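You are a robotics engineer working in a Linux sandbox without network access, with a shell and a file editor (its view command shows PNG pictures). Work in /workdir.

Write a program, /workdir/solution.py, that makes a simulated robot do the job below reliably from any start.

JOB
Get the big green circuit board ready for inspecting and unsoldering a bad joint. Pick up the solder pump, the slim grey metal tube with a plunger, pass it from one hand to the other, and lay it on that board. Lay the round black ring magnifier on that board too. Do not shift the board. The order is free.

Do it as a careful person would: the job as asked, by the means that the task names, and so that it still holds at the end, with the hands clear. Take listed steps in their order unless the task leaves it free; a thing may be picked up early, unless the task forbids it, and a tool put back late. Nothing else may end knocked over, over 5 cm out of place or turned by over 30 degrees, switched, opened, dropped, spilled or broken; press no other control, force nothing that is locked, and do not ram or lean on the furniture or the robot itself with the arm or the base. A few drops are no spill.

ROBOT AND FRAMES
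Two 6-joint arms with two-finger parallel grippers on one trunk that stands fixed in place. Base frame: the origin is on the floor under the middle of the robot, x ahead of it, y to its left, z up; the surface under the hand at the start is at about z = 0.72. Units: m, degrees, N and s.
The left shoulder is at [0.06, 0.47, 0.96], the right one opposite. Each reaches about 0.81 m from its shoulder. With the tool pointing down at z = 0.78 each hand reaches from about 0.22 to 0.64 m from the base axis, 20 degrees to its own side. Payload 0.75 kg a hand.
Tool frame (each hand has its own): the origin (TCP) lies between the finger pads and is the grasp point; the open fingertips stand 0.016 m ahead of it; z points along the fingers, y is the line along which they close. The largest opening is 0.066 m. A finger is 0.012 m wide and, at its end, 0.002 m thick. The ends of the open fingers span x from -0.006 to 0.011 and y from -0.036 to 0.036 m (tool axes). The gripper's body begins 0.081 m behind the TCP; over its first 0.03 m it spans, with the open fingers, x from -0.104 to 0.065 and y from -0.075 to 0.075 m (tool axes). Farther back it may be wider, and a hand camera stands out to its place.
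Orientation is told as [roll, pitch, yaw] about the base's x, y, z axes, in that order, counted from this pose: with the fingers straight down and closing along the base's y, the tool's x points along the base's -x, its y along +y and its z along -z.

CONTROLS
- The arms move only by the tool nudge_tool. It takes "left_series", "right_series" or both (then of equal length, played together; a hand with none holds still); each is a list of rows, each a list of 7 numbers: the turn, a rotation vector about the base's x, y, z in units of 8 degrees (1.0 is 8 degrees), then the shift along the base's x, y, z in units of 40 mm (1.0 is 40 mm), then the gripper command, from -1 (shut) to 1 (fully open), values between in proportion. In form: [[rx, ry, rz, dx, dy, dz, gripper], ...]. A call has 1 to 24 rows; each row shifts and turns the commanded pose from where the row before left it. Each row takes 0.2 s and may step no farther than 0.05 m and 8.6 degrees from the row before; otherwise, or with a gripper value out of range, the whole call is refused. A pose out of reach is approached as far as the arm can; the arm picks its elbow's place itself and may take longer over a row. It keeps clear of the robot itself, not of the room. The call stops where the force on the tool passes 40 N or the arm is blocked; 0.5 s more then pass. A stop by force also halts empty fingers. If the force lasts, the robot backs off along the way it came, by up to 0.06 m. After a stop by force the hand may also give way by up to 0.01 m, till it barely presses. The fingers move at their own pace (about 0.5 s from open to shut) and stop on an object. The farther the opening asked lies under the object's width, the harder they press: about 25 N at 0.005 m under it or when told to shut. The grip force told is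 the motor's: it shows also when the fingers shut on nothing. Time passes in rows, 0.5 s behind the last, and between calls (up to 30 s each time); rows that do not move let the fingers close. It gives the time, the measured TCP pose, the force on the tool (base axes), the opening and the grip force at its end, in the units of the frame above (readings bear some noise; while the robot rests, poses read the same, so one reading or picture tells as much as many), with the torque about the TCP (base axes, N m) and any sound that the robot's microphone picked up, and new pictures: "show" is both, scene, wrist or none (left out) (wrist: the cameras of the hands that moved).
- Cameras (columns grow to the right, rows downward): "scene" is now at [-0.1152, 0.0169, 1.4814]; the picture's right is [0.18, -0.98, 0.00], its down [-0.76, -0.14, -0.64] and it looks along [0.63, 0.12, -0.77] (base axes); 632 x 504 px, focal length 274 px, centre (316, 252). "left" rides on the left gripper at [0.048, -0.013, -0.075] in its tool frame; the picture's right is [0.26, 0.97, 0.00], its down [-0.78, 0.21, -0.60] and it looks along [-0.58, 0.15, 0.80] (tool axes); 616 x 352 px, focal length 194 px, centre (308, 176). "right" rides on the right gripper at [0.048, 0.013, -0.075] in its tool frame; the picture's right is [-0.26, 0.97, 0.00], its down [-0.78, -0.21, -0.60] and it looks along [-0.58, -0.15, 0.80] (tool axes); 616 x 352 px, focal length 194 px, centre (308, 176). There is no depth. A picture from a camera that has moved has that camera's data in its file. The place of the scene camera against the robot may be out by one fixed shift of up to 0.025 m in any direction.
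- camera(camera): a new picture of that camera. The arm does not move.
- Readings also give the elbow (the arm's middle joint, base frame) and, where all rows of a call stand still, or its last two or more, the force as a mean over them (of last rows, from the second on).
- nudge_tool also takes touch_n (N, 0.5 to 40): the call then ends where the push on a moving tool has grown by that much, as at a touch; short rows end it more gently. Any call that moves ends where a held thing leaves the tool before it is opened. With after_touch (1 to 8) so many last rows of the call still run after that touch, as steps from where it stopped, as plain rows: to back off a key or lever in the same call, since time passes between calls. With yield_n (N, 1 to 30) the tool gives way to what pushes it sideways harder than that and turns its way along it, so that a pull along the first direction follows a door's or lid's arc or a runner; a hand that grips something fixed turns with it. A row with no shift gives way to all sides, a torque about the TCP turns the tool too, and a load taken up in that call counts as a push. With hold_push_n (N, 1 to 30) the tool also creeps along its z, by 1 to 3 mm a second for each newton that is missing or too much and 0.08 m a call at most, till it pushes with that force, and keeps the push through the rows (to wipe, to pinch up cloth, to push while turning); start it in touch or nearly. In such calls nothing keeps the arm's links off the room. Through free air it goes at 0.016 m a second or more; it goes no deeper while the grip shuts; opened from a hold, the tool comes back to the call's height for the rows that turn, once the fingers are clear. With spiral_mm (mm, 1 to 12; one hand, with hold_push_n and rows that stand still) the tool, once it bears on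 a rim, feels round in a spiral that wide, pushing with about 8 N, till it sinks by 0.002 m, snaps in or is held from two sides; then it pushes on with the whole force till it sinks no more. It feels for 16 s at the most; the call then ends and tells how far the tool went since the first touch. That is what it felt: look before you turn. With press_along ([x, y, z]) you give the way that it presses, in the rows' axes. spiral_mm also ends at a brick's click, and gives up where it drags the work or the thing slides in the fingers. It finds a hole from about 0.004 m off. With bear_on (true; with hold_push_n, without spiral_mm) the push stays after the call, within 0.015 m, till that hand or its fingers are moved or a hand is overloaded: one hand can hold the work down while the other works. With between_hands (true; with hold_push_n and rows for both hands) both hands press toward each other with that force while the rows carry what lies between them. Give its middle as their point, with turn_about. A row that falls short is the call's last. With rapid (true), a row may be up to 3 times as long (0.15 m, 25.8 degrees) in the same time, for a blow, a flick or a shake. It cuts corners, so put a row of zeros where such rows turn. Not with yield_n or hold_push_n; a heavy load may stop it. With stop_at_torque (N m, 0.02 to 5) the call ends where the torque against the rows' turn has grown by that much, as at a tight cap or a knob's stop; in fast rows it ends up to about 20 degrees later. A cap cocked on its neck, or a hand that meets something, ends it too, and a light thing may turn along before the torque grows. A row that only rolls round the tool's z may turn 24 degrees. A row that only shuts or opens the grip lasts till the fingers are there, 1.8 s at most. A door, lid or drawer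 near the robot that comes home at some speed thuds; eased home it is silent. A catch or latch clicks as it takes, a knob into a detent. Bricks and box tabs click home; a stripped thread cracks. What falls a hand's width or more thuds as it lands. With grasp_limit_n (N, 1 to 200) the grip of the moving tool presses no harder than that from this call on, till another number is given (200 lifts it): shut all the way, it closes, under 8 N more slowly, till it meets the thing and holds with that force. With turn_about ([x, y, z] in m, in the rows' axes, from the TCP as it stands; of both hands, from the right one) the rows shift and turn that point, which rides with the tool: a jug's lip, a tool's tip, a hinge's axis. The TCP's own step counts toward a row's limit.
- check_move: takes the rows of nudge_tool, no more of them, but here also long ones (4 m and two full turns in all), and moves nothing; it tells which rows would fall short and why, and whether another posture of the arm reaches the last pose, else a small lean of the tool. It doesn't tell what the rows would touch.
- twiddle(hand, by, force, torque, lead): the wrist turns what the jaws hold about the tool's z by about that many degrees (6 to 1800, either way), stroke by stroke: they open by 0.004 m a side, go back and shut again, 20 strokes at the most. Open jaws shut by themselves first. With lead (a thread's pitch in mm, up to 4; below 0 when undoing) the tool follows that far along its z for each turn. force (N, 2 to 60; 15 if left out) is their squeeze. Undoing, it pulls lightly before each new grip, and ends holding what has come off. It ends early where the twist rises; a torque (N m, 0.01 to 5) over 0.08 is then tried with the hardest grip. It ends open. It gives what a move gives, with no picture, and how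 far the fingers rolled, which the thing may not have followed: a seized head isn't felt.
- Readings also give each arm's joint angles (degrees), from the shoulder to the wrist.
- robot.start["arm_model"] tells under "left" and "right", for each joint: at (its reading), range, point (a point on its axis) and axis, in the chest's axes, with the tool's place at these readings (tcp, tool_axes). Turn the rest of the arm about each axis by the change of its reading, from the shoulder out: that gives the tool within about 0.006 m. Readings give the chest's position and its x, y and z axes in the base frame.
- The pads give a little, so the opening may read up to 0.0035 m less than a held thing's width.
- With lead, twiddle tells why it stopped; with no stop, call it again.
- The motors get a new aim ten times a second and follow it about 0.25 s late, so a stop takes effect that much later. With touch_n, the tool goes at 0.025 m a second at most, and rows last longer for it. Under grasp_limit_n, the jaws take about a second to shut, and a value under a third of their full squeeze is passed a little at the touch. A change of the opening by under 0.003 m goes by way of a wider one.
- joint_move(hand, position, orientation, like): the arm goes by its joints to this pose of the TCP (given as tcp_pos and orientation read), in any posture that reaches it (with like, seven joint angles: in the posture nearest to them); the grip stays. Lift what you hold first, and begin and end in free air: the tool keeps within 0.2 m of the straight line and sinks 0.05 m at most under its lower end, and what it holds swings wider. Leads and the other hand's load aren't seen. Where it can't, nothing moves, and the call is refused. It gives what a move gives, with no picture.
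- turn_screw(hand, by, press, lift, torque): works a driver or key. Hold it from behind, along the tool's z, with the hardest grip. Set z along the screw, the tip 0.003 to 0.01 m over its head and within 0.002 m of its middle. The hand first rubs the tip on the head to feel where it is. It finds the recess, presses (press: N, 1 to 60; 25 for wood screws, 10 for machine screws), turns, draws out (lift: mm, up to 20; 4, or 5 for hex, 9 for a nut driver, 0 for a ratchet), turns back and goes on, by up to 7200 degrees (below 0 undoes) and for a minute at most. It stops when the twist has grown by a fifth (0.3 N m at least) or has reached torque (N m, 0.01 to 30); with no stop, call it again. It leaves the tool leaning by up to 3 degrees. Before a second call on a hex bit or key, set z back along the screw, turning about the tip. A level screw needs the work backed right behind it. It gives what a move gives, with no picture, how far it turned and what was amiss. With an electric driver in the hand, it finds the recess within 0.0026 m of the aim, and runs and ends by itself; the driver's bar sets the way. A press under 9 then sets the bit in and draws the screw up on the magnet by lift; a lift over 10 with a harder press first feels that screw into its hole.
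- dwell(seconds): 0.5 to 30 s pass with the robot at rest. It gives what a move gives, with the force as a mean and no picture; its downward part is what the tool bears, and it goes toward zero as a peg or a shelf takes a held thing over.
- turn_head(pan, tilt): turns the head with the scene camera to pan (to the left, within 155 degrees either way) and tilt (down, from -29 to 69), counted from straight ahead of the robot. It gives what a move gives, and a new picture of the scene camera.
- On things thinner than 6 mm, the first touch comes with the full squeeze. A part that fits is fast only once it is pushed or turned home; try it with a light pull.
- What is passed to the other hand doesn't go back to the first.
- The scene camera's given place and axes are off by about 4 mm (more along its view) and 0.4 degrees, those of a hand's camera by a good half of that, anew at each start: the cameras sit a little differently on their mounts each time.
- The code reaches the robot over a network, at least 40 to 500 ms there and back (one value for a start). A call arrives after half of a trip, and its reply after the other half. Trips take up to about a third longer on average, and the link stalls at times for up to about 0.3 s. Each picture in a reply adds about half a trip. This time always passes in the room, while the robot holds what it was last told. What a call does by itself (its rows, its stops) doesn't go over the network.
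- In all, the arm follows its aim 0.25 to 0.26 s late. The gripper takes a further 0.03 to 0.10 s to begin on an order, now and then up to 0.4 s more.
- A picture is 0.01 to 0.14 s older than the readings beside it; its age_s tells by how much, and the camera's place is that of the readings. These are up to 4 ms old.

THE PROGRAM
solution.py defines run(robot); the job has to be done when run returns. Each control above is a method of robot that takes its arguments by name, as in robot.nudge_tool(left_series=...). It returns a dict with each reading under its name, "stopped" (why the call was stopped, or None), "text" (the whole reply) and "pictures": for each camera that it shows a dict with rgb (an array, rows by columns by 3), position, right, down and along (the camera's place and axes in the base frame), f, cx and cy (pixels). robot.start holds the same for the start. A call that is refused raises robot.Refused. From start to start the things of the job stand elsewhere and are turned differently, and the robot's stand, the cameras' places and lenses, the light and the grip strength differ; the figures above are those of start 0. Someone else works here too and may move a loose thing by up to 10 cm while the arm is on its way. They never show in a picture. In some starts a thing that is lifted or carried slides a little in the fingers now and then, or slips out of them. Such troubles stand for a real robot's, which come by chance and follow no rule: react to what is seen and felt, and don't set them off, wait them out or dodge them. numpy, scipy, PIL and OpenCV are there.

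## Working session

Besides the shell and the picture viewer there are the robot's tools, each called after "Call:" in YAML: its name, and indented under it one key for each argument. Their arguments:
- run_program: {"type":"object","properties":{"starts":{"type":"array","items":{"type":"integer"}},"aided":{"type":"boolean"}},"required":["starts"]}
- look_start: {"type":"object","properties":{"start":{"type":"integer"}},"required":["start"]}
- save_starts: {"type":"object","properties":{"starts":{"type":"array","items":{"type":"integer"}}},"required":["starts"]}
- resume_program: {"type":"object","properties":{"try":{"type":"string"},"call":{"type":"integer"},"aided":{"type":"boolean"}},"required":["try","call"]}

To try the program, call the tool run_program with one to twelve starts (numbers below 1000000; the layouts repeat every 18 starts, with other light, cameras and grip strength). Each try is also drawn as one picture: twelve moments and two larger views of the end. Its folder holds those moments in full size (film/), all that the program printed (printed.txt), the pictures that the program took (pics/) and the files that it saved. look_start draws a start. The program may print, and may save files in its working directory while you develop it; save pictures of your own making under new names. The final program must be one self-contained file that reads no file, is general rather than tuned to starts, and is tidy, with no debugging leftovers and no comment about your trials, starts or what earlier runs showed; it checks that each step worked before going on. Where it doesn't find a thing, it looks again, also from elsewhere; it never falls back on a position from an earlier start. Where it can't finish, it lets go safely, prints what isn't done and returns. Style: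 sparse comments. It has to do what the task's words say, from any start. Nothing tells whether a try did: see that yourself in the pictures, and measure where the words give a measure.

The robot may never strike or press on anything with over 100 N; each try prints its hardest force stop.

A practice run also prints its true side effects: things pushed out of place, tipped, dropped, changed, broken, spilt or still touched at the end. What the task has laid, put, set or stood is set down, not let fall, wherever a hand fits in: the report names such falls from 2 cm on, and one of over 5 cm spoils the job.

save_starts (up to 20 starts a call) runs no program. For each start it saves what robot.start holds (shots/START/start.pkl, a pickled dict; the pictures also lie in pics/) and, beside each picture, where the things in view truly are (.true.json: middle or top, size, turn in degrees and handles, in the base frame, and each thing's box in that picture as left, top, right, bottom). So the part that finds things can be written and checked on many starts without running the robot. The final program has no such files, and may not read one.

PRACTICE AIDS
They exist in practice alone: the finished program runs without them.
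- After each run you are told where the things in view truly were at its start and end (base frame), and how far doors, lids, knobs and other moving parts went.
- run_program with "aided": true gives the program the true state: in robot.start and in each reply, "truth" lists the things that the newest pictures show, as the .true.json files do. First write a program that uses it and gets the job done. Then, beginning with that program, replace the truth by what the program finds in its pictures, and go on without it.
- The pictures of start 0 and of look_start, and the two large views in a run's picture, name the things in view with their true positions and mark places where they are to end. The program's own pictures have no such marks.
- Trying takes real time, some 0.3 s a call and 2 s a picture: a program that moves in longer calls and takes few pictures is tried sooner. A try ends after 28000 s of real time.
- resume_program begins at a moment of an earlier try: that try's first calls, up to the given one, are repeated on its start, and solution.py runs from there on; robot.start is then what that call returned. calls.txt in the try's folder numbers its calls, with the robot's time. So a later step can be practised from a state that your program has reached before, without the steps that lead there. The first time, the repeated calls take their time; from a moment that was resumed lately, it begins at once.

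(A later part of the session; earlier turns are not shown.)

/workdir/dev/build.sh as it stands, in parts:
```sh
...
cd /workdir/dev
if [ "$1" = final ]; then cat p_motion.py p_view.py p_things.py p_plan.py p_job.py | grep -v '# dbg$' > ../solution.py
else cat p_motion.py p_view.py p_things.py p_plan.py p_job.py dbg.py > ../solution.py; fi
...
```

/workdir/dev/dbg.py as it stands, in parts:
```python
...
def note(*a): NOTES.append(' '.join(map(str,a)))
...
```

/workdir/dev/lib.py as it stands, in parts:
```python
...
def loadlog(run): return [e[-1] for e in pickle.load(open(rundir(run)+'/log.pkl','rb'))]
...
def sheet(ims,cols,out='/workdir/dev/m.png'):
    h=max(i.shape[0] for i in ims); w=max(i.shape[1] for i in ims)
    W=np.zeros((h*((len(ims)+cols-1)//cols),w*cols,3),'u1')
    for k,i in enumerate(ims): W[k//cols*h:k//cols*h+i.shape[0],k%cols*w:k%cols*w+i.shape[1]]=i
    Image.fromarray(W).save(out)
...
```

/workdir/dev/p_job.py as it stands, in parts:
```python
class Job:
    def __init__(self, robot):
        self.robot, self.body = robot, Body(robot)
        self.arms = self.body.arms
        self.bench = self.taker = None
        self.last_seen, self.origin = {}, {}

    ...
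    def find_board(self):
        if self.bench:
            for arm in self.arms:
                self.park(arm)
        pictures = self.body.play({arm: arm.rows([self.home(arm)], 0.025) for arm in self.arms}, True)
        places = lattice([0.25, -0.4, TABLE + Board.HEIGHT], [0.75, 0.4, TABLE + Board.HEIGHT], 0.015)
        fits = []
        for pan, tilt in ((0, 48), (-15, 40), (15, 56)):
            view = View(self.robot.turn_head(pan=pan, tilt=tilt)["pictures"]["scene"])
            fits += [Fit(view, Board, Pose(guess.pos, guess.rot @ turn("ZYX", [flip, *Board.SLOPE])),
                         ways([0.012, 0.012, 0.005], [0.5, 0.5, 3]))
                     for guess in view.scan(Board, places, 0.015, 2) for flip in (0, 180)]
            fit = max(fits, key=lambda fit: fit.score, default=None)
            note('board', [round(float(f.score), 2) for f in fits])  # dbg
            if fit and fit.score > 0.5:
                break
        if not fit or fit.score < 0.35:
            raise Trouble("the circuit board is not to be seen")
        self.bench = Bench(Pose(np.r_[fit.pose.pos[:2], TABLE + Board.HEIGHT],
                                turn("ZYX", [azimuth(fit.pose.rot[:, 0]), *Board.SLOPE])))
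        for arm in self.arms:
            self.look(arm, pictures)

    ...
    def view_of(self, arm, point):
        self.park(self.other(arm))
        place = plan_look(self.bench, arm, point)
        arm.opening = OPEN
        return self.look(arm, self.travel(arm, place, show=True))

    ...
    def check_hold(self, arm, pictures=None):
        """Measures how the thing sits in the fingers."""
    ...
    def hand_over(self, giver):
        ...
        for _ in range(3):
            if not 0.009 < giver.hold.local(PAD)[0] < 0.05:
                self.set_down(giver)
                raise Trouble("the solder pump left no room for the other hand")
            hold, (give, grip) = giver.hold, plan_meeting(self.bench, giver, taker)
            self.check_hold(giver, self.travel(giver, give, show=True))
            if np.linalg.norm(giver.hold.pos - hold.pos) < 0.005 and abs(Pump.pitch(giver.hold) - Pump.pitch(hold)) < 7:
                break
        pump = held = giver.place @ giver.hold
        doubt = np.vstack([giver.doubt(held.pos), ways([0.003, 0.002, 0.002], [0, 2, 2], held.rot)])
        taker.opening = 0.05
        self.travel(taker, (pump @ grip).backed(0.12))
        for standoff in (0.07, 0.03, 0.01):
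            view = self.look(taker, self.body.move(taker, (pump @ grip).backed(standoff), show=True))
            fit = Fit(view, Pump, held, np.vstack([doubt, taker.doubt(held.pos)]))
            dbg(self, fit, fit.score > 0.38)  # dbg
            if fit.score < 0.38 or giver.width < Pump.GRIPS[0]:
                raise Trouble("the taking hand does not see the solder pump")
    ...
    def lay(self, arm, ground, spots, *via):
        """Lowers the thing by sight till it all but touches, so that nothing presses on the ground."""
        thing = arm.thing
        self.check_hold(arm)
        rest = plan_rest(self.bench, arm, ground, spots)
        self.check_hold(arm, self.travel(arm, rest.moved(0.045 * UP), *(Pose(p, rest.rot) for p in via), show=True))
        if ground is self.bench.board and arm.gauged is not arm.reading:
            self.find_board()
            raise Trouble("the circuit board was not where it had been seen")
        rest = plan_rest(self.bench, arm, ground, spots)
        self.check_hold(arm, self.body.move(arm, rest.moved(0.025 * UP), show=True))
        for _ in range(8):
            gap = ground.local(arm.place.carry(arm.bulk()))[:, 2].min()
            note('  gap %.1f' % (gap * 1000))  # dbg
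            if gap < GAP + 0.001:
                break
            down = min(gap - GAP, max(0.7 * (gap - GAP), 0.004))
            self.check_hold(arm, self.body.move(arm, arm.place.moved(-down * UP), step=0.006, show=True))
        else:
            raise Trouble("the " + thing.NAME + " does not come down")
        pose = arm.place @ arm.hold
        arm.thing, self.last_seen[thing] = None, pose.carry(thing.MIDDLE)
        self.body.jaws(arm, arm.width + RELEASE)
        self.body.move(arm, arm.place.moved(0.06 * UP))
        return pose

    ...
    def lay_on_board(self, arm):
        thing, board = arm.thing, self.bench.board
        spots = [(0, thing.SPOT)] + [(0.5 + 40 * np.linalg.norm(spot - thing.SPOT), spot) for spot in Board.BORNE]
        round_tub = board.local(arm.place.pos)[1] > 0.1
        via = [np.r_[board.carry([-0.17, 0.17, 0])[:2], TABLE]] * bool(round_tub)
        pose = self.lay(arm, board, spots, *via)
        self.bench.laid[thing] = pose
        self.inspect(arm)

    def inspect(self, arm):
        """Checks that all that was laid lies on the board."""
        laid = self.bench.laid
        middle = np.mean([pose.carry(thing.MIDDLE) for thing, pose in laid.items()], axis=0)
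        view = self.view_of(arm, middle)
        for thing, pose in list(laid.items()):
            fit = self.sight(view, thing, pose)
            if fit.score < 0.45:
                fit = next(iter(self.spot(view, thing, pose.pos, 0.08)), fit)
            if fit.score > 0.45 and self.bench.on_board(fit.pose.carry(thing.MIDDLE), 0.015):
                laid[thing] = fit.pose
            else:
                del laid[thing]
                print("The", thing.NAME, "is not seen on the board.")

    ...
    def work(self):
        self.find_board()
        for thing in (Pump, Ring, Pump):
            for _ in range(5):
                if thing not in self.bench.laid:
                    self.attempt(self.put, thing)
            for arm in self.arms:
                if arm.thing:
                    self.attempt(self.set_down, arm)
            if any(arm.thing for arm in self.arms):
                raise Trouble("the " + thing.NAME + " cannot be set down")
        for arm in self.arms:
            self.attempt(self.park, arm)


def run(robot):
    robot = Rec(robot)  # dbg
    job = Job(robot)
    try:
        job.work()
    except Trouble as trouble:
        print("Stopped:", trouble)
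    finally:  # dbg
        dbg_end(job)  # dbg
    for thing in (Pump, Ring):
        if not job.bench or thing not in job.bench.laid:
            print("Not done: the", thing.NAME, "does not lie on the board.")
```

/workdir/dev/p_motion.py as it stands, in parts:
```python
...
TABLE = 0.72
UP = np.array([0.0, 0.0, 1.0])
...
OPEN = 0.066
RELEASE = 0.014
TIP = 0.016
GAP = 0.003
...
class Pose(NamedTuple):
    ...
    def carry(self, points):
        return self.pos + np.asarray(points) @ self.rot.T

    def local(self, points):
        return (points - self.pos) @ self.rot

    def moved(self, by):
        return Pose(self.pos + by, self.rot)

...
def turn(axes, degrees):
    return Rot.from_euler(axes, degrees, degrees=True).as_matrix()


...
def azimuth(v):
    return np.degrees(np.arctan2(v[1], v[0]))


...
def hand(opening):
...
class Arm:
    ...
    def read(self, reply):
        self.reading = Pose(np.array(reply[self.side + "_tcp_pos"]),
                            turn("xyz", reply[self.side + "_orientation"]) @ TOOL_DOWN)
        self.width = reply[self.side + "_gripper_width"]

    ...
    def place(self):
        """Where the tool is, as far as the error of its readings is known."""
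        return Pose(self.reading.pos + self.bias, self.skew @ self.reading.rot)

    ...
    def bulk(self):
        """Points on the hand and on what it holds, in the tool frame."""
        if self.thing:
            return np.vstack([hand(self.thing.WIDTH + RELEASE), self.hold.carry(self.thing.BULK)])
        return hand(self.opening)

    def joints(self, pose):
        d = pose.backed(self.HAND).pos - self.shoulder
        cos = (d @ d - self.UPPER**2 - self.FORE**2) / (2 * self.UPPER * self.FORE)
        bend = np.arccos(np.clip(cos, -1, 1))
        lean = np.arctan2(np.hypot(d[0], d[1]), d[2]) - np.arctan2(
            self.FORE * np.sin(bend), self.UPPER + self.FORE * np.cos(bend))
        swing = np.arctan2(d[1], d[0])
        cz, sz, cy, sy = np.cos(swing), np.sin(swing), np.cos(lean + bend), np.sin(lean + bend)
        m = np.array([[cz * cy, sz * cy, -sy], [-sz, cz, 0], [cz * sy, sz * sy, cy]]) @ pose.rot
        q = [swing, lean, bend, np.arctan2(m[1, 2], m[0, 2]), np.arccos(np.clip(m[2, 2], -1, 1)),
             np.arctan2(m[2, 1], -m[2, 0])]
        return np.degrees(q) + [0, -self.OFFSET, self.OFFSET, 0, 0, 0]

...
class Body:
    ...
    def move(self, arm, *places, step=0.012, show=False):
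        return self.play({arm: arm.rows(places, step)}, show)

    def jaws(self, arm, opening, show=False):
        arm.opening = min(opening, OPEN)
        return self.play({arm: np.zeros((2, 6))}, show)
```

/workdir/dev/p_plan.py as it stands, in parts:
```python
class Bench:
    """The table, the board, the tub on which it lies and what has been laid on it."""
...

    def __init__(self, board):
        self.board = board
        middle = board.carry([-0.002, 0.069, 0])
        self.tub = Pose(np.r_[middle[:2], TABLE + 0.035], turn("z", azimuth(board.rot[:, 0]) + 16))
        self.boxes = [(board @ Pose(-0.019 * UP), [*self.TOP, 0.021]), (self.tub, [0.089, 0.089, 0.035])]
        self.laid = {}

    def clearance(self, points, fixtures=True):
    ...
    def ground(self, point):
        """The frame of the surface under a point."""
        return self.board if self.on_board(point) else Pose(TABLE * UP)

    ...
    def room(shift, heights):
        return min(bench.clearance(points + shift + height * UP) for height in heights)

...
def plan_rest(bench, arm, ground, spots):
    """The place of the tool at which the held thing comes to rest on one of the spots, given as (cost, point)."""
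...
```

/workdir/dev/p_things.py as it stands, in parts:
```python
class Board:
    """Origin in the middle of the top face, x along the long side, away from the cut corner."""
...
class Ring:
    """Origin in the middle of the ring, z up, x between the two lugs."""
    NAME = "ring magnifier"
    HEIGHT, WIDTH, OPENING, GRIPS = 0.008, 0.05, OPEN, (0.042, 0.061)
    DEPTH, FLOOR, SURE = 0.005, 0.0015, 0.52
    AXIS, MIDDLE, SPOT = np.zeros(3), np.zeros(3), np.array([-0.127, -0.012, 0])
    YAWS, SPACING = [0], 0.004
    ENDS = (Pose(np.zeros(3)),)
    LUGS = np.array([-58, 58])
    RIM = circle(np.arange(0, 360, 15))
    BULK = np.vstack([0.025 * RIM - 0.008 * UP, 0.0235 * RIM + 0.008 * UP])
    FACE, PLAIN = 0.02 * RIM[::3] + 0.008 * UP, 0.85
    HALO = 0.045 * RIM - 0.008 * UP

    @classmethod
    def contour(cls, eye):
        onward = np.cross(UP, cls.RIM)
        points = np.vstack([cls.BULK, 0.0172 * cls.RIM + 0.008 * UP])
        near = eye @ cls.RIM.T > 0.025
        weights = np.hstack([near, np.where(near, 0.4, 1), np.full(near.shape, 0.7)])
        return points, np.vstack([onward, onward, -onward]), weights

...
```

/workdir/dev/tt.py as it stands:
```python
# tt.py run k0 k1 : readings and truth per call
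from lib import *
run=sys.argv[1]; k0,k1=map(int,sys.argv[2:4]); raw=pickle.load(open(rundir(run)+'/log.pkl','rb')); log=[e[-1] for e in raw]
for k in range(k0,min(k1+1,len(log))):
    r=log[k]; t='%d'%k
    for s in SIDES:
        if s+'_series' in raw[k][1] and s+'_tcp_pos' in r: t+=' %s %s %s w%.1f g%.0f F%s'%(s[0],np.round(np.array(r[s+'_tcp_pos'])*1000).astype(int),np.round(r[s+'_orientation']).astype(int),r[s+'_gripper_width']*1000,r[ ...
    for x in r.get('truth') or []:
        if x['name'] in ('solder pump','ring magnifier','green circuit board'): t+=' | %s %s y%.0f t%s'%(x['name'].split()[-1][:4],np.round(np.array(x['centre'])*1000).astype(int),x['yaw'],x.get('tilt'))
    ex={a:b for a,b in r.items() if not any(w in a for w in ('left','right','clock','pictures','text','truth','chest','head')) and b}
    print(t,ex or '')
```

```bash
cd /workdir/dev; python - <<'E'
import re
def sub(f,a,b,n=1):
    s=open(f).read(); assert s.count(a)>=1,(f,a); open(f,'w').write(s.replace(a,b) if n==0 else s.replace(a,b,n))
sub('p_motion.py','RELEASE = 0.014','RELEASE = 0.01')
sub('p_things.py','0.025 * RIM - 0.008 * UP, 0.0235 * RIM + 0.008 * UP','0.0255 * RIM - 0.008 * UP, 0.024 * RIM + 0.008 * UP')
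sub('p_things.py','0.0172 * cls.RIM','0.0176 * cls.RIM')
sub('p_things.py','HEIGHT, WIDTH, OPENING, GRIPS = 0.008, 0.05, OPEN','HEIGHT, WIDTH, OPENING, GRIPS = 0.008, 0.051, OPEN')
sub('p_motion.py','''    def joints(self, pose):''','''    def room(self, ground):
        """How far the held thing may still be lowered; the fingers keep farther from the ground than it does."""
        parts = ((self.hold.carry(self.thing.BULK), GAP), (self.bulk(False), 2 * GAP))
        return min(ground.local(self.place.carry(points))[:, 2].min() - gap for points, gap in parts)

    def joints(self, pose):''')
sub('p_motion.py','(self.bulk(False), 2 * GAP)','(hand(self.thing.WIDTH + RELEASE), 2 * GAP)')
sub('p_job.py','''            gap = ground.local(arm.place.carry(arm.bulk()))[:, 2].min()
            note('  gap %.1f' % (gap * 1000))  # dbg
            if gap < GAP + 0.001:
                break
            down = min(gap - GAP, max(0.7 * (gap - GAP), 0.004))
''','''            room = arm.room(ground)
            note('  room %.1f' % (room * 1000))  # dbg
            if room < 0.0015:
                break
            down = min(room, max(0.7 * room, 0.004))
''')
sub('p_job.py','''        self.bench = Bench(Pose(np.r_[fit.pose.pos[:2], TABLE + Board.HEIGHT],
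                                turn("ZYX", [azimuth(fit.pose.rot[:, 0]), *Board.SLOPE])))
''','''        board = Pose(np.r_[fit.pose.pos[:2], TABLE + Board.HEIGHT],
                     turn("ZYX", [azimuth(fit.pose.rot[:, 0]), *Board.SLOPE]))
        self.bench = Bench(board, self.laid)
''')
sub('p_job.py','self.last_seen, self.origin = {}, {}','self.last_seen, self.origin, self.laid = {}, {}, {}')
sub('p_plan.py','def __init__(self, board):\n        self.board = board','def __init__(self, board, laid):\n        self.board, self.laid = board, laid')
sub('p_plan.py','        self.laid = {}\n','')
sub('p_job.py','self.bench.laid','self.laid',0)
sub('p_job.py','''        laid = self.laid
        middle = np.mean([pose.carry(thing.MIDDLE) for thing, pose in laid.items()], axis=0)
        view = self.view_of(arm, middle)
        for thing, pose in list(laid.items()):''','''        middle = np.mean([pose.carry(thing.MIDDLE) for thing, pose in self.laid.items()], axis=0)
        view = self.view_of(arm, middle)
        for thing, pose in list(self.laid.items()):''')
sub('p_job.py','                laid[thing] = fit.pose','                self.laid[thing] = fit.pose')
sub('p_job.py','del laid[thing]','del self.laid[thing]')
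sub('p_job.py','''        pose = self.lay(arm, board, spots, *via)
        self.laid[thing] = pose
''','''        self.laid[thing] = self.lay(arm, board, spots, *via)
''')
sub('p_job.py','if not job.bench or thing not in job.bench.laid:','if thing not in job.laid:')
sub('p_job.py','''        for thing in (Pump, Ring, Pump):
            for _ in range(5):''','''        for thing in (Pump, Ring) * 2:
            for _ in range(4):''')
# test hooks
sub('p_job.py','''        pump = held = giver.place @ giver.hold
''','''        mishap(self, giver, 'meet')  # dbg
        pump = held = giver.place @ giver.hold
''')
sub('p_job.py','''        self.check_hold(arm)
        rest = plan_rest''','''        mishap(self, arm, 'before ' + thing.NAME)  # dbg
        self.check_hold(arm)
        rest = plan_rest''')
sub('p_job.py','''        rest = plan_rest(self.bench, arm, ground, spots)
        self.check_hold(arm, self.body.move(arm, rest.moved(0.025''','''        mishap(self, arm, 'over ' + thing.NAME)  # dbg
        rest = plan_rest(self.bench, arm, ground, spots)
        self.check_hold(arm, self.body.move(arm, rest.moved(0.025''')
open('dbg.py','a').write('''
MISHAPS=[]
def mishap(job,arm,tag):
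    if tag in MISHAPS:
        MISHAPS.remove(tag); note('## TEST DROP',tag,len(job.robot.log))
        job.body.jaws(arm,arm.width+0.012); job.body.jaws(arm,0)
''')
E
grep -n "Bench(" *.py | grep -v p_; sed -i 's/^MISHAPS=\[\]/MISHAPS=["meet","before solder pump","over ring magnifier"]/' dbg.py; ./build.sh
```

```text
sc.py:12:    bench=Bench(Pose(np.r_[f.pose.pos[:2],.801],turn('ZYX',[azimuth(f.pose.rot[:,0]),1,2.5])))
st.py:10:    r=R(); r.start=log[0]; r.log=[0]; r.fits=[]; job=Job(r); job.bench=Bench(Pose(np.r_[b['centre'][:2],0.801],turn('ZYX',[-16,1,2.5]))); n=0
t.py:5:    bench=Bench(Pose(np.r_[c[:2],0.801],turn('ZYX',[-16,1,2.5])))
1204 ../solution.py
```

Call:
run_program:
  starts: [47,48]
  aided: true

```text
start 47: the program ran to its end; ended at 1152 s after 245 calls; force stops 0; side effects: solder pump was let fall 4 cm into its place; picture: runs/012_start47/film.png
truly, at the start (base frame, m): solder pump middle [0.43, -0.333, 0.73], turned 98.0 degrees; green circuit board middle [0.503, -0.067, 0.785], turned -106.0 degrees; ring magnifier middle [0.483, 0.4, 0.728], turned -2.0 degrees; blue film capacitor middle [0.49, 0.031, 0.752], turned -49.0 degrees; open parts tub middle [0.52, 0.0, 0.755], turned -90.0 degrees; solder pump plunger middle [0.441, -0.414, 0.73], slid to -0.0 (shut 0.0, open 0.032); black wire offcut middle [0.623, -0.214, 0.726]; black point-three microfarad capacitor middle [0.521, 0.031, 0.732], turned -87.0 degrees; brown four microfarad capacitor middle [0.57, 0.036, 0.755], turned -17.0 degrees; brown five microfarad capacitor middle [0.567, 0.027, 0.734], turned -9.0 degrees; hand coil of solder middle [0.679, -0.231, 0.728], turned -78.0 degrees; long-nose pliers handle middle [0.69, 0.021, 0.732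], turned to -0.0 degrees (shut 0.0, open 32.0)
truly, at the end (base frame, m): solder pump middle [0.451, 0.003, 0.814], turned -176.0 degrees; green circuit board middle [0.503, -0.067, 0.785], turned -106.0 degrees; ring magnifier middle [0.376, -0.046, 0.809], turned 177.0 degrees; black wire offcut middle [0.623, -0.214, 0.726]; forty-seven ohm resistor middle [0.65, 0.543, 0.725], turned -82.0 degrees; copper wire coil middle [0.746, 0.386, 0.775], turned -72.0 degrees; hand coil of solder middle [0.679, -0.231, 0.728], turned -78.0 degrees
truly, parts that move: solder pump plunger slides from 0 (shut) to 32 (open) mm: -0 at the start, -0 to -0 on the way, -0 at the end; long-nose pliers handle turns from 0 (shut) to 32 (open) degrees: -0 at the start, -0 to -0 on the way, -0 at the end; solder pump button slides from 0 (shut) to 3 (open) mm: -0 at the start, -0 to -0 on the way, -0 at the end; wire strippers handle turns from 0 (shut) to 32 (open) degrees: -0 at the start, -0 to -0 on the way, -0 at the end
Setback: the taking hand does not see the solder pump
Setback: the solder pump is not to be seen
Setback: the solder pump is not to be seen
Setback: the solder pump is not to be seen
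Setback: the ring magnifier slipped out
Setback: the solder pump is not to be seen
Setback: the solder pump is not to be seen
Setback: the solder pump is not to be seen
Setback: the solder pump is not to be seen
Not done: the solder pump does not lie on the board.

start 48: the program ran to its end; ended at 898 s after 235 calls; force stops 1, the hardest at 40 N; side effects: pump was dropped, not set down; solder pump was let fall 6 cm into its place; picture: runs/012_start48/film.png
truly, at the start (base frame, m): solder pump middle [0.416, -0.325, 0.73], turned 14.0 degrees; green circuit board middle [0.503, -0.067, 0.785], turned -106.0 degrees; ring magnifier middle [0.392, 0.286, 0.728], turned -27.0 degrees; blue film capacitor middle [0.49, 0.031, 0.752], turned -49.0 degrees; black eight microfarad capacitor middle [0.479, 0.025, 0.733], turned -89.0 degrees; open parts tub middle [0.52, 0.0, 0.755], turned -90.0 degrees; black point-three microfarad capacitor middle [0.521, 0.031, 0.732], turned -87.0 degrees; solder pump button middle [0.379, -0.335, 0.742], slid to -0.0 (shut 0.0, open 0.003); brown four microfarad capacitor middle [0.57, 0.036, 0.755], turned -17.0 degrees; solder pump plunger middle [0.337, -0.345, 0.73], slid to -0.0 (shut 0.0, open 0.032); brown five microfarad capacitor middle [0.567, 0.027, 0.734], turned -9.0 degrees; black wire offcut middle [0.623, -0.214, 0.726]
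truly, at the end (base frame, m): solder pump middle [0.442, -0.064, 0.81], turned -159.0 degrees; green circuit board middle [0.507, -0.066, 0.785], turned -106.0 degrees; ring magnifier middle [0.374, -0.037, 0.81], turned 4.0 degrees; black wire offcut middle [0.623, -0.214, 0.726]
truly, parts that move: solder pump button slides from 0 (shut) to 3 (open) mm: -0 at the start, -0 to -0 on the way, -0 at the end; solder pump plunger slides from 0 (shut) to 32 (open) mm: -0 at the start, -0 to -0 on the way, -0 at the end; long-nose pliers handle turns from 0 (shut) to 32 (open) degrees: -0 at the start, -0 to -0 on the way, -0 at the end; wire strippers handle turns from 0 (shut) to 32 (open) degrees: -0 at the start, -0 to -0 on the way, -0 at the end; crocodile clip jaw turns from 0 (shut) to 24 (open) degrees: -0 at the start, -0 to -0 on the way, -0 at the end
Setback: the solder pump is no longer where it was
Setback: the taking hand does not see the solder pump
Setback: stopped in row 8 (right hand): the force on the tool passed its limit at 40 N (the readings are from after the stop); the commanded pose is now the measured one
Setback: the solder pump slipped out
Setback: the ring magnifier slipped out
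Setback: the solder pump is not to be seen
Setback: the solder pump is not to be seen
Setback: the solder pump is not to be seen
Setback: the solder pump is not to be seen
Not done: the solder pump does not lie on the board.
```

```bash
cd /workdir/dev; cat show.py zoom.py; sed -n '/TEST DROP meet/,$p' ../runs/012_start47/dbg.txt | cut -c1-110 | head -70; python tt.py 012_start47 16 26 | cut -c1-220
```

```text
# show.py run first last : wrist pictures with the fitted outlines
from lib import *
run=sys.argv[1]; ks=[int(x) for x in sys.argv[2:]]
log=loadlog(run); fits,_=loadfits(run); ims=[]
for k in (range(ks[0],ks[1]+1) if len(ks)==2 else ks):
    for side,pic in (log[k].get('pictures') or {}).items() if k<len(log) else []:
        o=np.ascontiguousarray((255*(pic['rgb']/255.)**0.7).astype('u1')); y=14
        mine=[f for f in fits if f['k']==k and f['side']==side]
        for f in mine: dots(o,f['px'],(255,0,0) if f['good'] else (0,0,255))
        if side=='scene': o=np.ascontiguousarray(o[100:452,8:624])
        for t in [f['txt'] for f in mine] or [f'{k} {side}']: cv2.putText(o,t,(3,352-y),0,0.5,(255,255,0),1); y+=16
        ims.append(o)
sheet(ims[:15],3)
# zoom.py run shape k... : crops round the fitted shape
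from lib import *
run,name=sys.argv[1:3]; log=loadlog(run); fits,_=loadfits(run); ims=[]
for k in map(int,sys.argv[3:]):
    for f in [f for f in fits if f['k']==k and name in f['shape']][:1]:
        pic=log[k]['pictures'][f['side']]; S=2.5
        o=cv2.resize((255*(pic['rgb']/255.)**0.8).astype('u1'),None,fx=S,fy=S,interpolation=cv2.INTER_CUBIC)
        dots(o,f['px'],(255,0,0),S); px=np.clip(f['px'],0,[616,352]); c=(px.min(0)+px.max(0))/2*S
        o=cv2.getRectSubPix(o,(360,520),tuple(float(x) for x in np.round(c))); cv2.putText(o,f['txt'],(3,515),0,0.5,(255,255,0),1); ims.append(o)
sheet(ims,5)
## TEST DROP meet 16
19 l boar 0.59 u0.52 s0.65 z1.8 bias [-22.3 -13.9   0.6] skew [ 1.3  2.3 -0.7]
19 l pump 0.12 u0.46 s1.00 z2.4 BAD at [426. -62. 873.] yaw -7 d [ 0.7 -4.6  4.6]
## SETBACK 19 the taking hand does not see the solder pump
   plan look there cost 2.80
25 r boar 0.60 u0.72 s0.68 z3.3 bias [-22.1 -15.3   1.6] skew [ 3.8  5.3 -4.2]
25 r pump 0.40 u0.41 s1.00 z0.6 BAD at [584.  46. 730.] yaw -17 d [-0.6  1.8  0.2]
25 r pump 0.23 u0.44 s1.00 z0.6 BAD at [612.  39. 730.] yaw 165 d [0.1 2.1 0.4]
25 r pump 0.46 u0.30 s0.39 z1.0 BAD at [ 577. -147.  727.] yaw 59 d [ 6.2  4.2 -3.4]
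25 r pump 0.30 u0.32 s0.42 z1.1 BAD at [ 591. -121.  726.] yaw -122 d [ 5.9  5.8 -4.4]
25 r pump 0.38 u0.40 s1.00 z0.8 BAD at [605.  94. 732.] yaw 121 d [-0.4  1.5  2.2]
25 r pump 0.31 u0.40 s1.00 z0.7 BAD at [594. 115. 731.] yaw -59 d [ 2.7 -1.8  0.6]
25 r pump 0.58 u0.44 s0.69 z1.2 at [433.  -2. 812.] yaw 2 d [-5.8  3.6 -2.4]
25 r pump 0.54 u0.44 s0.67 z1.4 BAD at [461.  -1. 813.] yaw -179 d [-5.5  4.7 -1.4]
   plan look there cost 2.98
26 r boar 0.58 u0.69 s0.85 z0.4 bias [-22.7 -14.9   1. ] skew [ 3.5  5.4 -4.1]
26 r pump 0.34 u0.26 s0.88 z0.8 BAD at [538. 102. 732.] yaw 168 d [-4.8 -0.9  2.3]
26 r pump 0.39 u0.28 s1.00 z1.2 BAD at [516. 109. 731.] yaw -10 d [ 0.9 -0.6  1.1]
26 r pump 0.54 u0.42 s0.44 z0.8 BAD at [597. -55. 728.] yaw 29 d [ 5.8  2.7 -1.9]
26 r pump 0.44 u0.35 s0.46 z0.7 BAD at [621. -42. 727.] yaw -148 d [ 6.   1.1 -3.5]
26 r pump 0.46 u0.37 s1.00 z0.6 BAD at [396.  29. 726.] yaw -13 d [ 0.   2.7 -4.4]
26 r pump 0.38 u0.51 s1.00 z1.9 BAD at [430.  21. 724.] yaw 173 d [ 7.1  1.7 -5.8]
26 r pump 0.43 u0.48 s0.93 z2.2 BAD at [411.  -6. 820.] yaw 174 d [-12.9  -3.4   5.7]
26 r pump 0.35 u0.44 s1.00 z0.8 BAD at [395.  -3. 815.] yaw -4 d [-1.5 -0.7  0.6]
28 s pump 0.59 u0.30 s1.00 z0.3 BAD at [548.  85. 730.] yaw -0 d [1.3 0.8 0. ]
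28 s pump 0.59 u0.29 s1.00 z0.5 BAD at [576.  84. 730.] yaw 178 d [ 1.1 -0.   0. ]
28 s pump 0.48 u0.15 s1.00 z1.0 BAD at [627. 518. 730.] yaw -87 d [ 3.3 -0.2  0. ]
28 s pump 0.29 u0.14 s1.00 z0.4 BAD at [625. 492. 730.] yaw 90 d [1.4 1.5 0. ]
28 s pump 0.52 u0.23 s1.00 z0.8 BAD at [ 629. -163.  730.] yaw -17 d [-1.8 -2.4  0. ]
28 s pump 0.38 u0.27 s1.00 z0.6 BAD at [ 658. -170.  730.] yaw 167 d [ 0.6 -2.   0. ]
28 s pump 0.52 u0.36 s1.00 z0.5 BAD at [392.   8. 815.] yaw 14 d [-2.2  1.2  0.1]
28 s pump 0.39 u0.37 s1.00 z0.8 BAD at [418.  12. 815.] yaw -168 d [-3.3 -1.1 -0. ]
   plan look there cost 2.80
29 l boar 0.59 u0.67 s0.93 z1.3 bias [-20.2 -10.9  -1.3] skew [2.  0.5 1.5]
29 l pump 0.39 u0.31 s0.73 z0.7 BAD at [ 472. -105.  729.] yaw -137 d [-0.9 -4.  -1.5]
29 l pump 0.33 u0.35 s0.75 z0.4 BAD at [ 453. -124.  728.] yaw 46 d [-0.5 -3.4 -2. ]
29 l pump 0.41 u0.39 s1.00 z1.3 BAD at [399. -37. 726.] yaw -26 d [ 2.1 -5.4 -4.4]
29 l pump 0.31 u0.33 s1.00 z1.6 BAD at [411. -40. 733.] yaw 148 d [-10.1   5.4   2.5]
29 l pump 0.47 u0.40 s1.00 z1.0 BAD at [ 566. -144.  731.] yaw -4 d [ 2.4 -1.   0.6]
29 l pump 0.40 u0.40 s1.00 z0.8 BAD at [ 591. -145.  727.] yaw -177 d [-0.1 -2.  -2.6]
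29 l pump 0.43 u0.32 s1.00 z1.2 BAD at [ 557. -141.  807.] yaw -11 d [ 0.1  2.  -0.1]
29 l pump 0.25 u0.30 s1.00 z0.6 BAD at [ 580. -146.  808.] yaw 165 d [-3.2  3.7  1.5]
   plan look there cost 2.91
30 l boar 0.42 u0.61 s0.21 z0.7 bias [-22.2 -13.5  -1.5] skew [2.4 0.4 1.7]
30 l pump 0.43 u0.45 s0.88 z0.8 BAD at [680.  40. 730.] yaw 106 d [-2.3  4.6 -0.2]
30 l pump 0.28 u0.44 s1.00 z0.9 BAD at [672.  59. 733.] yaw -76 d [-3.6 -3.4  3. ]
30 l pump 0.35 u0.57 s0.60 z0.6 BAD at [676.  86. 729.] yaw 88 d [ 0.4  1.6 -1.4]
30 l pump 0.25 u0.53 s0.65 z0.7 BAD at [675. 111. 731.] yaw -93 d [-0.8 -1.7  0.9]
30 l pump 0.43 u0.45 s0.47 z0.8 BAD at [614. -49. 730.] yaw -107 d [ 1.7 -0.8  0.5]
30 l pump 0.25 u0.41 s0.50 z0.5 BAD at [607. -75. 730.] yaw 74 d [ 1.2 -0.   0.5]
30 l pump 0.49 u0.43 s0.45 z0.8 BAD at [590. -23. 813.] yaw 166 d [ 4.6 -2.5 -0.3]
30 l pump 0.22 u0.42 s0.45 z0.7 BAD at [557. -14. 813.] yaw -14 d [-1.2 -0.5 -0.8]
   plan look there cost 3.72
33 r boar 0.49 u0.64 s0.29 z1.1 bias [-22.2 -18.1   0.6] skew [ 5.   5.1 -4.7]
33 r pump 0.42 u0.26 s0.94 z0.8 BAD at [717. -57. 731.] yaw 72 d [-0.1 -1.8  1.1]
33 r pump 0.25 u0.29 s0.96 z0.8 BAD at [724. -28. 733.] yaw -106 d [-0.6 -0.5  2.6]
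33 r pump 0.51 u0.39 s0.51 z1.3 BAD at [620.  91. 733.] yaw 94 d [ 0.3 -7.4  2.6]
33 r pump 0.33 u0.36 s0.52 z0.9 BAD at [622. 128. 730.] yaw -88 d [2.3 1.6 0.3]
33 r pump 0.37 u0.21 s0.82 z0.6 BAD at [459. 137. 731.] yaw -1 d [-1.  -3.4  0.9]
33 r pump 0.34 u0.26 s0.84 z0.7 BAD at [490. 138. 730.] yaw 180 d [ 2.2 -2.3 -0.2]
33 r pump 0.47 u0.50 s0.67 z1.9 BAD at [ 560. -148.  809.] yaw 169 d [ 9.5 -2.7  1.7]
33 r pump 0.46 u0.36 s0.66 z1.9 BAD at [ 530. -142.  810.] yaw -9 d [ 6.4 -4.1  1.9]
35 s pump 0.53 u0.19 s1.00 z0.6 BAD at [ 628. -165.  730.] yaw -15 d [-2.4  2.5  0. ]
35 s pump 0.35 u0.25 s1.00 z0.3 BAD at [ 658. -174.  730.] yaw 165 d [0.6 1.2 0. ]
35 s pump 0.36 u0.16 s1.00 z0.5 BAD at [630. 518. 730.] yaw -88 d [-0.5  0.   0. ]
35 s pump 0.29 u0.16 s1.00 z0.6 BAD at [631. 493. 730.] yaw 92 d [0.2 3.3 0. ]
35 s pump 0.61 u0.31 s1.00 z0.8 BAD at [ 228. -444.  730.] yaw -87 d [ 0.9 -3.4  0. ]
35 s pump 0.56 u0.34 s1.00 z0.6 BAD at [ 228. -473.  730.] yaw 91 d [ 1.  -3.6  0. ]
35 s pump 0.47 u0.29 s1.00 z1.1 BAD at [362.  44. 817.] yaw 25 d [3.1 2.4 0.1]
35 s pump 0.01 u0.23 s1.00 z0.3 BAD at [384.  54. 730.] yaw -150 d [ 0.1 -1.1  0. ]
16 r [453 -52 858] [61 -2 -5] w30.1 g0 F[-9 -7  5] | pump [451   4 814] y-176 t121 | boar [503 -67 785] y-106 t3 | magn [483 400 728] y-2 t0 
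17 r [453 -52 859] [61 -2 -5] w0.1 g18 F[-6 -4  4] | pump [451   4 814] y-176 t121 | boar [503 -67 785] y-106 t3 | magn [483 400 728] y-2 t0 
18 l [400  45 939] [-49  -1   1] w50.2 g0 F[-10  10   2] | pump [451   4 814] y-176 t121 | boar [503 -67 785] y-106 t3 | magn [483 400 728] y-2 t0 
19 l [403   6 918] [-50  -2   1] w50.2 g0 F[-10  12   3] | pump [451   4 814] y-176 t121 | boar [503 -67 785] y-106 t3 | magn [483 400 728] y-2 t0 
20 l [405  47 962] [-51  -2   1] w50.2 g0 F[ 12 -12  -4] | pump [451   4 814] y-176 t121 | boar [503 -67 785] y-106 t3 | magn [483 400 728] y-2 t0 
21 l [ 383  374 1026] [-32  -3 -10] w50.2 g0 F[ 0 -2 -8] | pump [451   4 814] y-176 t121 | boar [503 -67 785] y-106 t3 | magn [483 400 728] y-2 t0 
22 r [453 -52 858] [61 -2 -5] w0.1 g18 F[-3 -3  2] | pump [451   4 814] y-176 t121 | boar [503 -67 785] y-106 t3 | magn [483 400 728] y-2 t0 
23 r [453 -52 858] [61 -2 -5] w36.2 g0 F[-7 -3  4] | pump [451   4 814] y-176 t121 | boar [503 -67 785] y-106 t3 | magn [483 400 728] y-2 t0 
24 r [ 447 -104  888] [61 -2 -6] w36.2 g0 F[12  8 -9] | pump [451   4 814] y-176 t121 | boar [503 -67 785] y-106 t3 | magn [483 400 728] y-2 t0 
25 r [435 -73 936] [-5  2 53] w66.0 g0 F[-17 -19  -5] | pump [451   4 814] y-176 t121 | boar [503 -67 785] y-106 t3 | magn [483 400 728] y-2 t0 
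26 r [437 -23 947] [-7 -8 56] w66.0 g0 F[-15 -20  -4] | pump [451   4 814] y-176 t121 | boar [503 -67 785] y-106 t3 | magn [483 400 728] y-2 t0 
```

View /workdir/runs/012_start47/film.png

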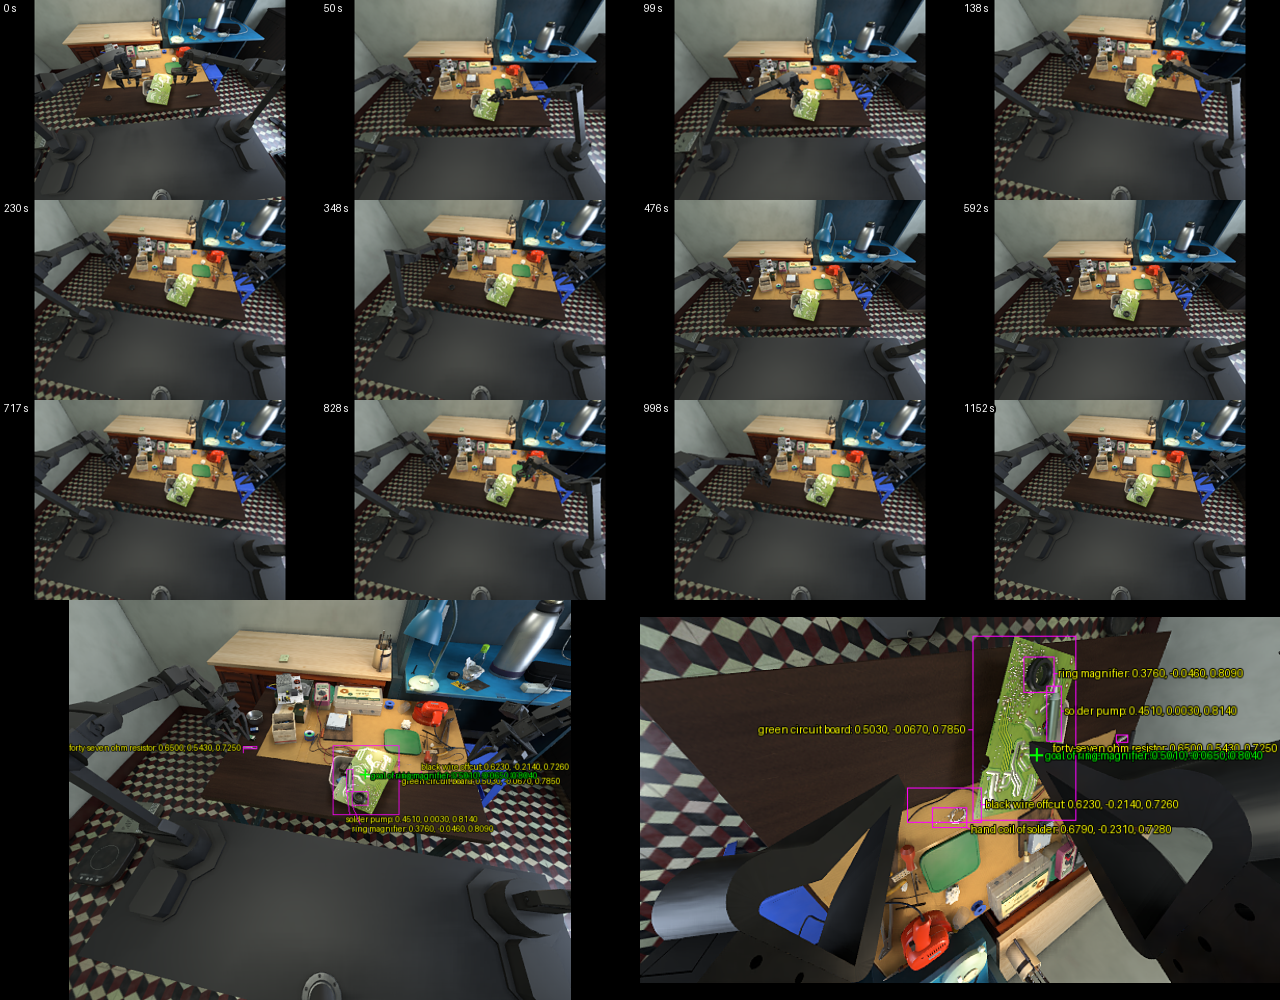

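```bash
cd /workdir/dev; python - <<'E'
from lib import *
ims=[]
for run,ks in (('012_start47',[25,26,29]),):
    log=loadlog(run)
    for k in ks:
        for s,p in log[k]['pictures'].items(): ims.append((255*(p['rgb']/255.)**0.8).astype('u1'))
log=loadlog('012_start48')
print([ (k,list(r['pictures'])) for k,r in enumerate(log) if r.get('pictures')][:40])
sheet(ims,2)
E
grep -v BAD ../runs/012_start48/dbg.txt | cut -c1-120 | sed -n '/TEST DROP meet/,$p' | head -90
```

```text
[(0, ['scene', 'right', 'left']), (1, ['right', 'left']), (2, ['scene']), (3, ['scene']), (4, ['right']), (5, ['right']), (6, ['right']), (8, ['right']), (9, ['right']), (10, ['right']), (11, ['right']), (12, ['right']), (17, ['right']), (21, ['right']), (25, ['left']), (33, ['right']), (34, ['right']), (35, ['right']), (36, ['right']), (41, ['right']), (46, ['right']), (47, ['right']), (49, ['left']), (50, ['left']), (51, ['left']), (59, ['left']), (64, ['scene']), (65, ['left']), (66, ['left']), (67, ['left']), (68, ['left']), (73, ['left']), (76, ['left']), (79, ['left']), (85, ['right']), (87, ['right']), (88, ['right']), (89, ['right']), (94, ['right']), (96, ['right'])]
## TEST DROP meet 22
25 l boar 0.54 u0.56 s0.71 z1.7 bias [ 6.5 10.6  2.3] skew [ 0.2 -5.9 -1.7]
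## SETBACK 25 the taking hand does not see the solder pump
   plan look there cost 2.81
33 r boar 0.63 u0.72 s0.75 z0.9 bias [ 7.1 16.  -0.3] skew [ 1.6  0.6 -1. ]
33 r pump 0.66 u0.50 s0.94 z0.7 at [452.  -5. 813.] yaw -15 d [-4.  -0.2 -0.4]
   plan grip the solder pump cost 3.30
34 r boar 0.52 u0.58 s0.55 z0.6 bias [ 5.2 17.6  0.5] skew [ 2.4  0.3 -0.9]
34 r pump 0.64 u0.57 s0.89 z0.5 at [452.  -6. 813.] yaw -16 d [-0.7 -0.7 -0. ]
35 r pump 0.65 u0.60 s0.83 z0.2 at [452.  -6. 814.] yaw -16 d [ 0.3 -0.5  0.5]
36 r pump 0.59 u0.60 s0.79 z0.1 at [452.  -7. 814.] yaw -16 d [ 0.1 -0.5  0. ]
  grip miss [-2.   1.5  1. ]
  grip miss [ 1.7 -2.4 -0.3] [-1.3, -0.6, 3.3]
41 r boar 0.57 u0.50 s0.28 z0.5 bias [ 4.3 17.7  1. ] skew [ 2.6  0.2 -0.9]
41 r pump 0.64 u0.60 s0.57 z0.5 hold [23.5 -0.1  6.1] s 19.4 pitch 13.9 w 18.5
   plan bring the hands together cost 2.82
## SETBACK 43 stopped in row 8 (right hand): the force on the tool passed its limit at 40 N (the readings are from after
46 r boar 0.67 u0.48 s0.29 z0.7 bias [ 6.4 17.7  0.7] skew [ 1.9  0.4 -1.3]
46 r pump 0.65 u0.50 s0.53 z0.7 hold [25.7  0.   6.4] s 22.0 pitch 11.1 w 18.5
   plan bring the hands together cost 2.82
47 r boar 0.56 u0.43 s0.25 z1.2 bias [ 5.1 13.4 -2.8] skew [ 1.   1.5 -0.8]
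47 r pump 0.64 u0.59 s0.54 z0.6 hold [24.3  0.4  7.4] s 20.3 pitch 11.7 w 18.5
49 l boar 0.59 u0.62 s0.70 z0.7 bias [ 6.  11.4  2.5] skew [ 0.7 -6.3 -1.6]
49 l pump 0.65 u0.44 s1.00 z1.5 at [446. -24. 879.] yaw -9 d [-1.1 -2.7  3.1]
50 l boar 0.57 u0.62 s0.60 z0.6 bias [ 6.7 11.   2.7] skew [ 0.9 -6.  -1.8]
50 l pump 0.67 u0.36 s1.00 z1.8 at [446. -25. 879.] yaw -9 d [-0.5 -4.1  2.9]
51 l boar 0.53 u0.75 s0.53 z0.9 bias [ 7.4 11.1  2. ] skew [ 0.8 -5.5 -1.8]
51 l pump 0.66 u0.44 s1.00 z1.8 at [447. -25. 879.] yaw -9 d [-0.1 -3.7  3.3]
  take miss [-0.2 -0.9 -0.2]
## TEST DROP before solder pump 57
59 l boar 0.55 u0.50 s0.32 z0.6 bias [ 7.9 11.3  1.8] skew [ 0.8 -5.6 -1.6]
## SETBACK 59 the solder pump slipped out
64 s magn 0.78 u0.06 s1.00 z0.3 at [401. 297. 728.] yaw 0 d [0.8 0.9 0. ]
   plan look there cost 2.80
65 l magn 0.76 u0.08 s1.00 z1.3 at [410. 306. 732.] yaw -0 d [ 5.  -2.6  4. ]
   plan grip the ring magnifier cost 0.00
66 l magn 0.67 u0.09 s1.00 z0.7 at [410. 305. 732.] yaw 135 d [ 0.6 -1.3  4.2]
67 l magn 0.61 u0.11 s1.00 z1.2 at [407. 303. 731.] yaw 135 d [-3.4 -2.  -1.1]
68 l magn 0.64 u0.17 s1.00 z1.5 at [404. 301. 733.] yaw 135 d [-3.3 -2.4  1.4]
  grip miss [-0.9  0.3  3.7]
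  grip miss [ 0.1 -1.1  0.1] [-6.5, 3.3, 5.3]
   plan lift it clear cost 0.00
73 l magn 0.73 u0.17 s0.84 z1.1 hold [3.9 0.6 9.5] s -0.7 pitch 13.1 w 52.8
   plan lay the ring magnifier cost 0.33
76 l boar 0.61 u0.65 s0.54 z2.6 bias [2.4 6.3 0.7] skew [-1.7 -1.1 -5.3]
76 l magn 0.81 u0.69 s0.83 z0.4 hold [4.8 0.9 9.1] s -1.1 pitch 13.3 w 52.4
## TEST DROP over ring magnifier 77
   plan lay the ring magnifier cost 0.30
79 l boar 0.59 u0.50 s0.52 z0.7 bias [2.2 6.5 1. ] skew [-1.2 -0.9 -5.6]
## SETBACK 79 the ring magnifier slipped out
   plan look there cost 2.80
85 r boar 0.68 u0.66 s0.81 z1.2 bias [ 5.9 17.3  1.6] skew [ 1.3  0.6 -1.1]
85 r magn 0.81 u0.57 s1.00 z1.1 at [363. -31. 817.] yaw -0 d [-0.6 -1.5  6.6]
   plan grip the ring magnifier cost 1.08
87 r boar 0.54 u0.65 s0.40 z0.6 bias [ 5.4 17.3  0.1] skew [ 2.4 -0.2 -0.7]
87 r magn 0.68 u0.64 s1.00 z0.9 at [364. -34. 811.] yaw -162 d [ 0.9 -2.9  0.5]
88 r magn 0.64 u0.61 s1.00 z0.6 at [362. -35. 812.] yaw -162 d [-1.5 -0.8  1.3]
89 r magn 0.67 u0.63 s1.00 z1.5 at [364. -35. 816.] yaw -162 d [1.6 0.  3.7]
  grip miss [0.7 1.6 3.8]
  grip miss [ 0.3 -1.3  0.6] [2.9, 6.2, 5.7]
94 r boar 0.42 u0.63 s0.22 z0.8 bias [ 5.1 18.2  0.9] skew [ 2.8  0.  -0.6]
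94 r magn 0.60 u0.63 s0.89 z0.8 hold [ 4.5 -0.  11. ] s 0.1 pitch 8.4 w 54.3
   plan lay the ring magnifier cost 0.00
96 r boar 0.71 u0.73 s0.42 z0.6 bias [ 3.8 16.7  1.4] skew [ 1.7  0.2 -1.2]
96 r magn 0.64 u0.52 s0.88 z0.9 hold [ 6.7  0.9 10.9] s 1.5 pitch 5.5 w 54.3
   plan lay the ring magnifier cost 0.00
97 r boar 0.68 u0.65 s0.42 z0.8 bias [ 3.7 16.7  2.4] skew [ 2.   0.4 -1.2]
97 r magn 0.60 u0.54 s0.86 z1.4 hold [10.6  0.3  8.5] s 1.7 pitch 1.4 w 54.3
  room 23.8
98 r magn 0.64 u0.51 s0.86 z0.8 hold [8.7 0.7 9.2] s 2.0 pitch -3.0 w 54.3
  room 11.3
99 r magn 0.61 u0.51 s0.88 z0.9 hold [ 8.1  0.7 12.1] s 1.9 pitch -5.5 w 54.3
  room -1.7
   plan look there cost 2.80
102 r boar 0.68 u0.66 s0.84 z0.6 bias [ 3.2 16.5  1.9] skew [ 1.2  0.9 -1. ]
102 r magn 0.80 u0.50 s1.00 z0.7 at [378. -26. 811.] yaw -27 d [-0.8  2.5 -0.1]
   plan look there cost 2.90
105 l boar 0.63 u0.69 s0.87 z1.1 bias [-0.7  5.6  0.1] skew [-1.2 -0.7 -5.5]
   plan look there cost 3.21
108 r boar 0.62 u0.62 s0.55 z0.8 bias [ 2.3 17.  -1.9] skew [ 1.9  0.2 -1. ]
   plan look there cost 4.32
109 r boar 0.58 u0.61 s0.21 z0.6 bias [ 3.  16.4 -1.5] skew [ 2.4  0.  -0.6]
   plan look there cost 4.32
114 r boar 0.56 u0.62 s0.26 z0.9 bias [ 2.  17.5 -0.9] skew [ 2.1  0.  -0.7]
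   plan look there cost 2.80
117 l boar 0.65 u0.55 s0.74 z0.5 bias [-0.4  5.7 -1.2] skew [-1.6 -0.6 -5.8]
   plan look there cost 3.21
119 l boar 0.62 u0.59 s0.79 z0.8 bias [0.8 5.8 0.5] skew [-0.4 -1.1 -5.8]
   plan look there cost 2.80
   plan look there cost 2.80
```

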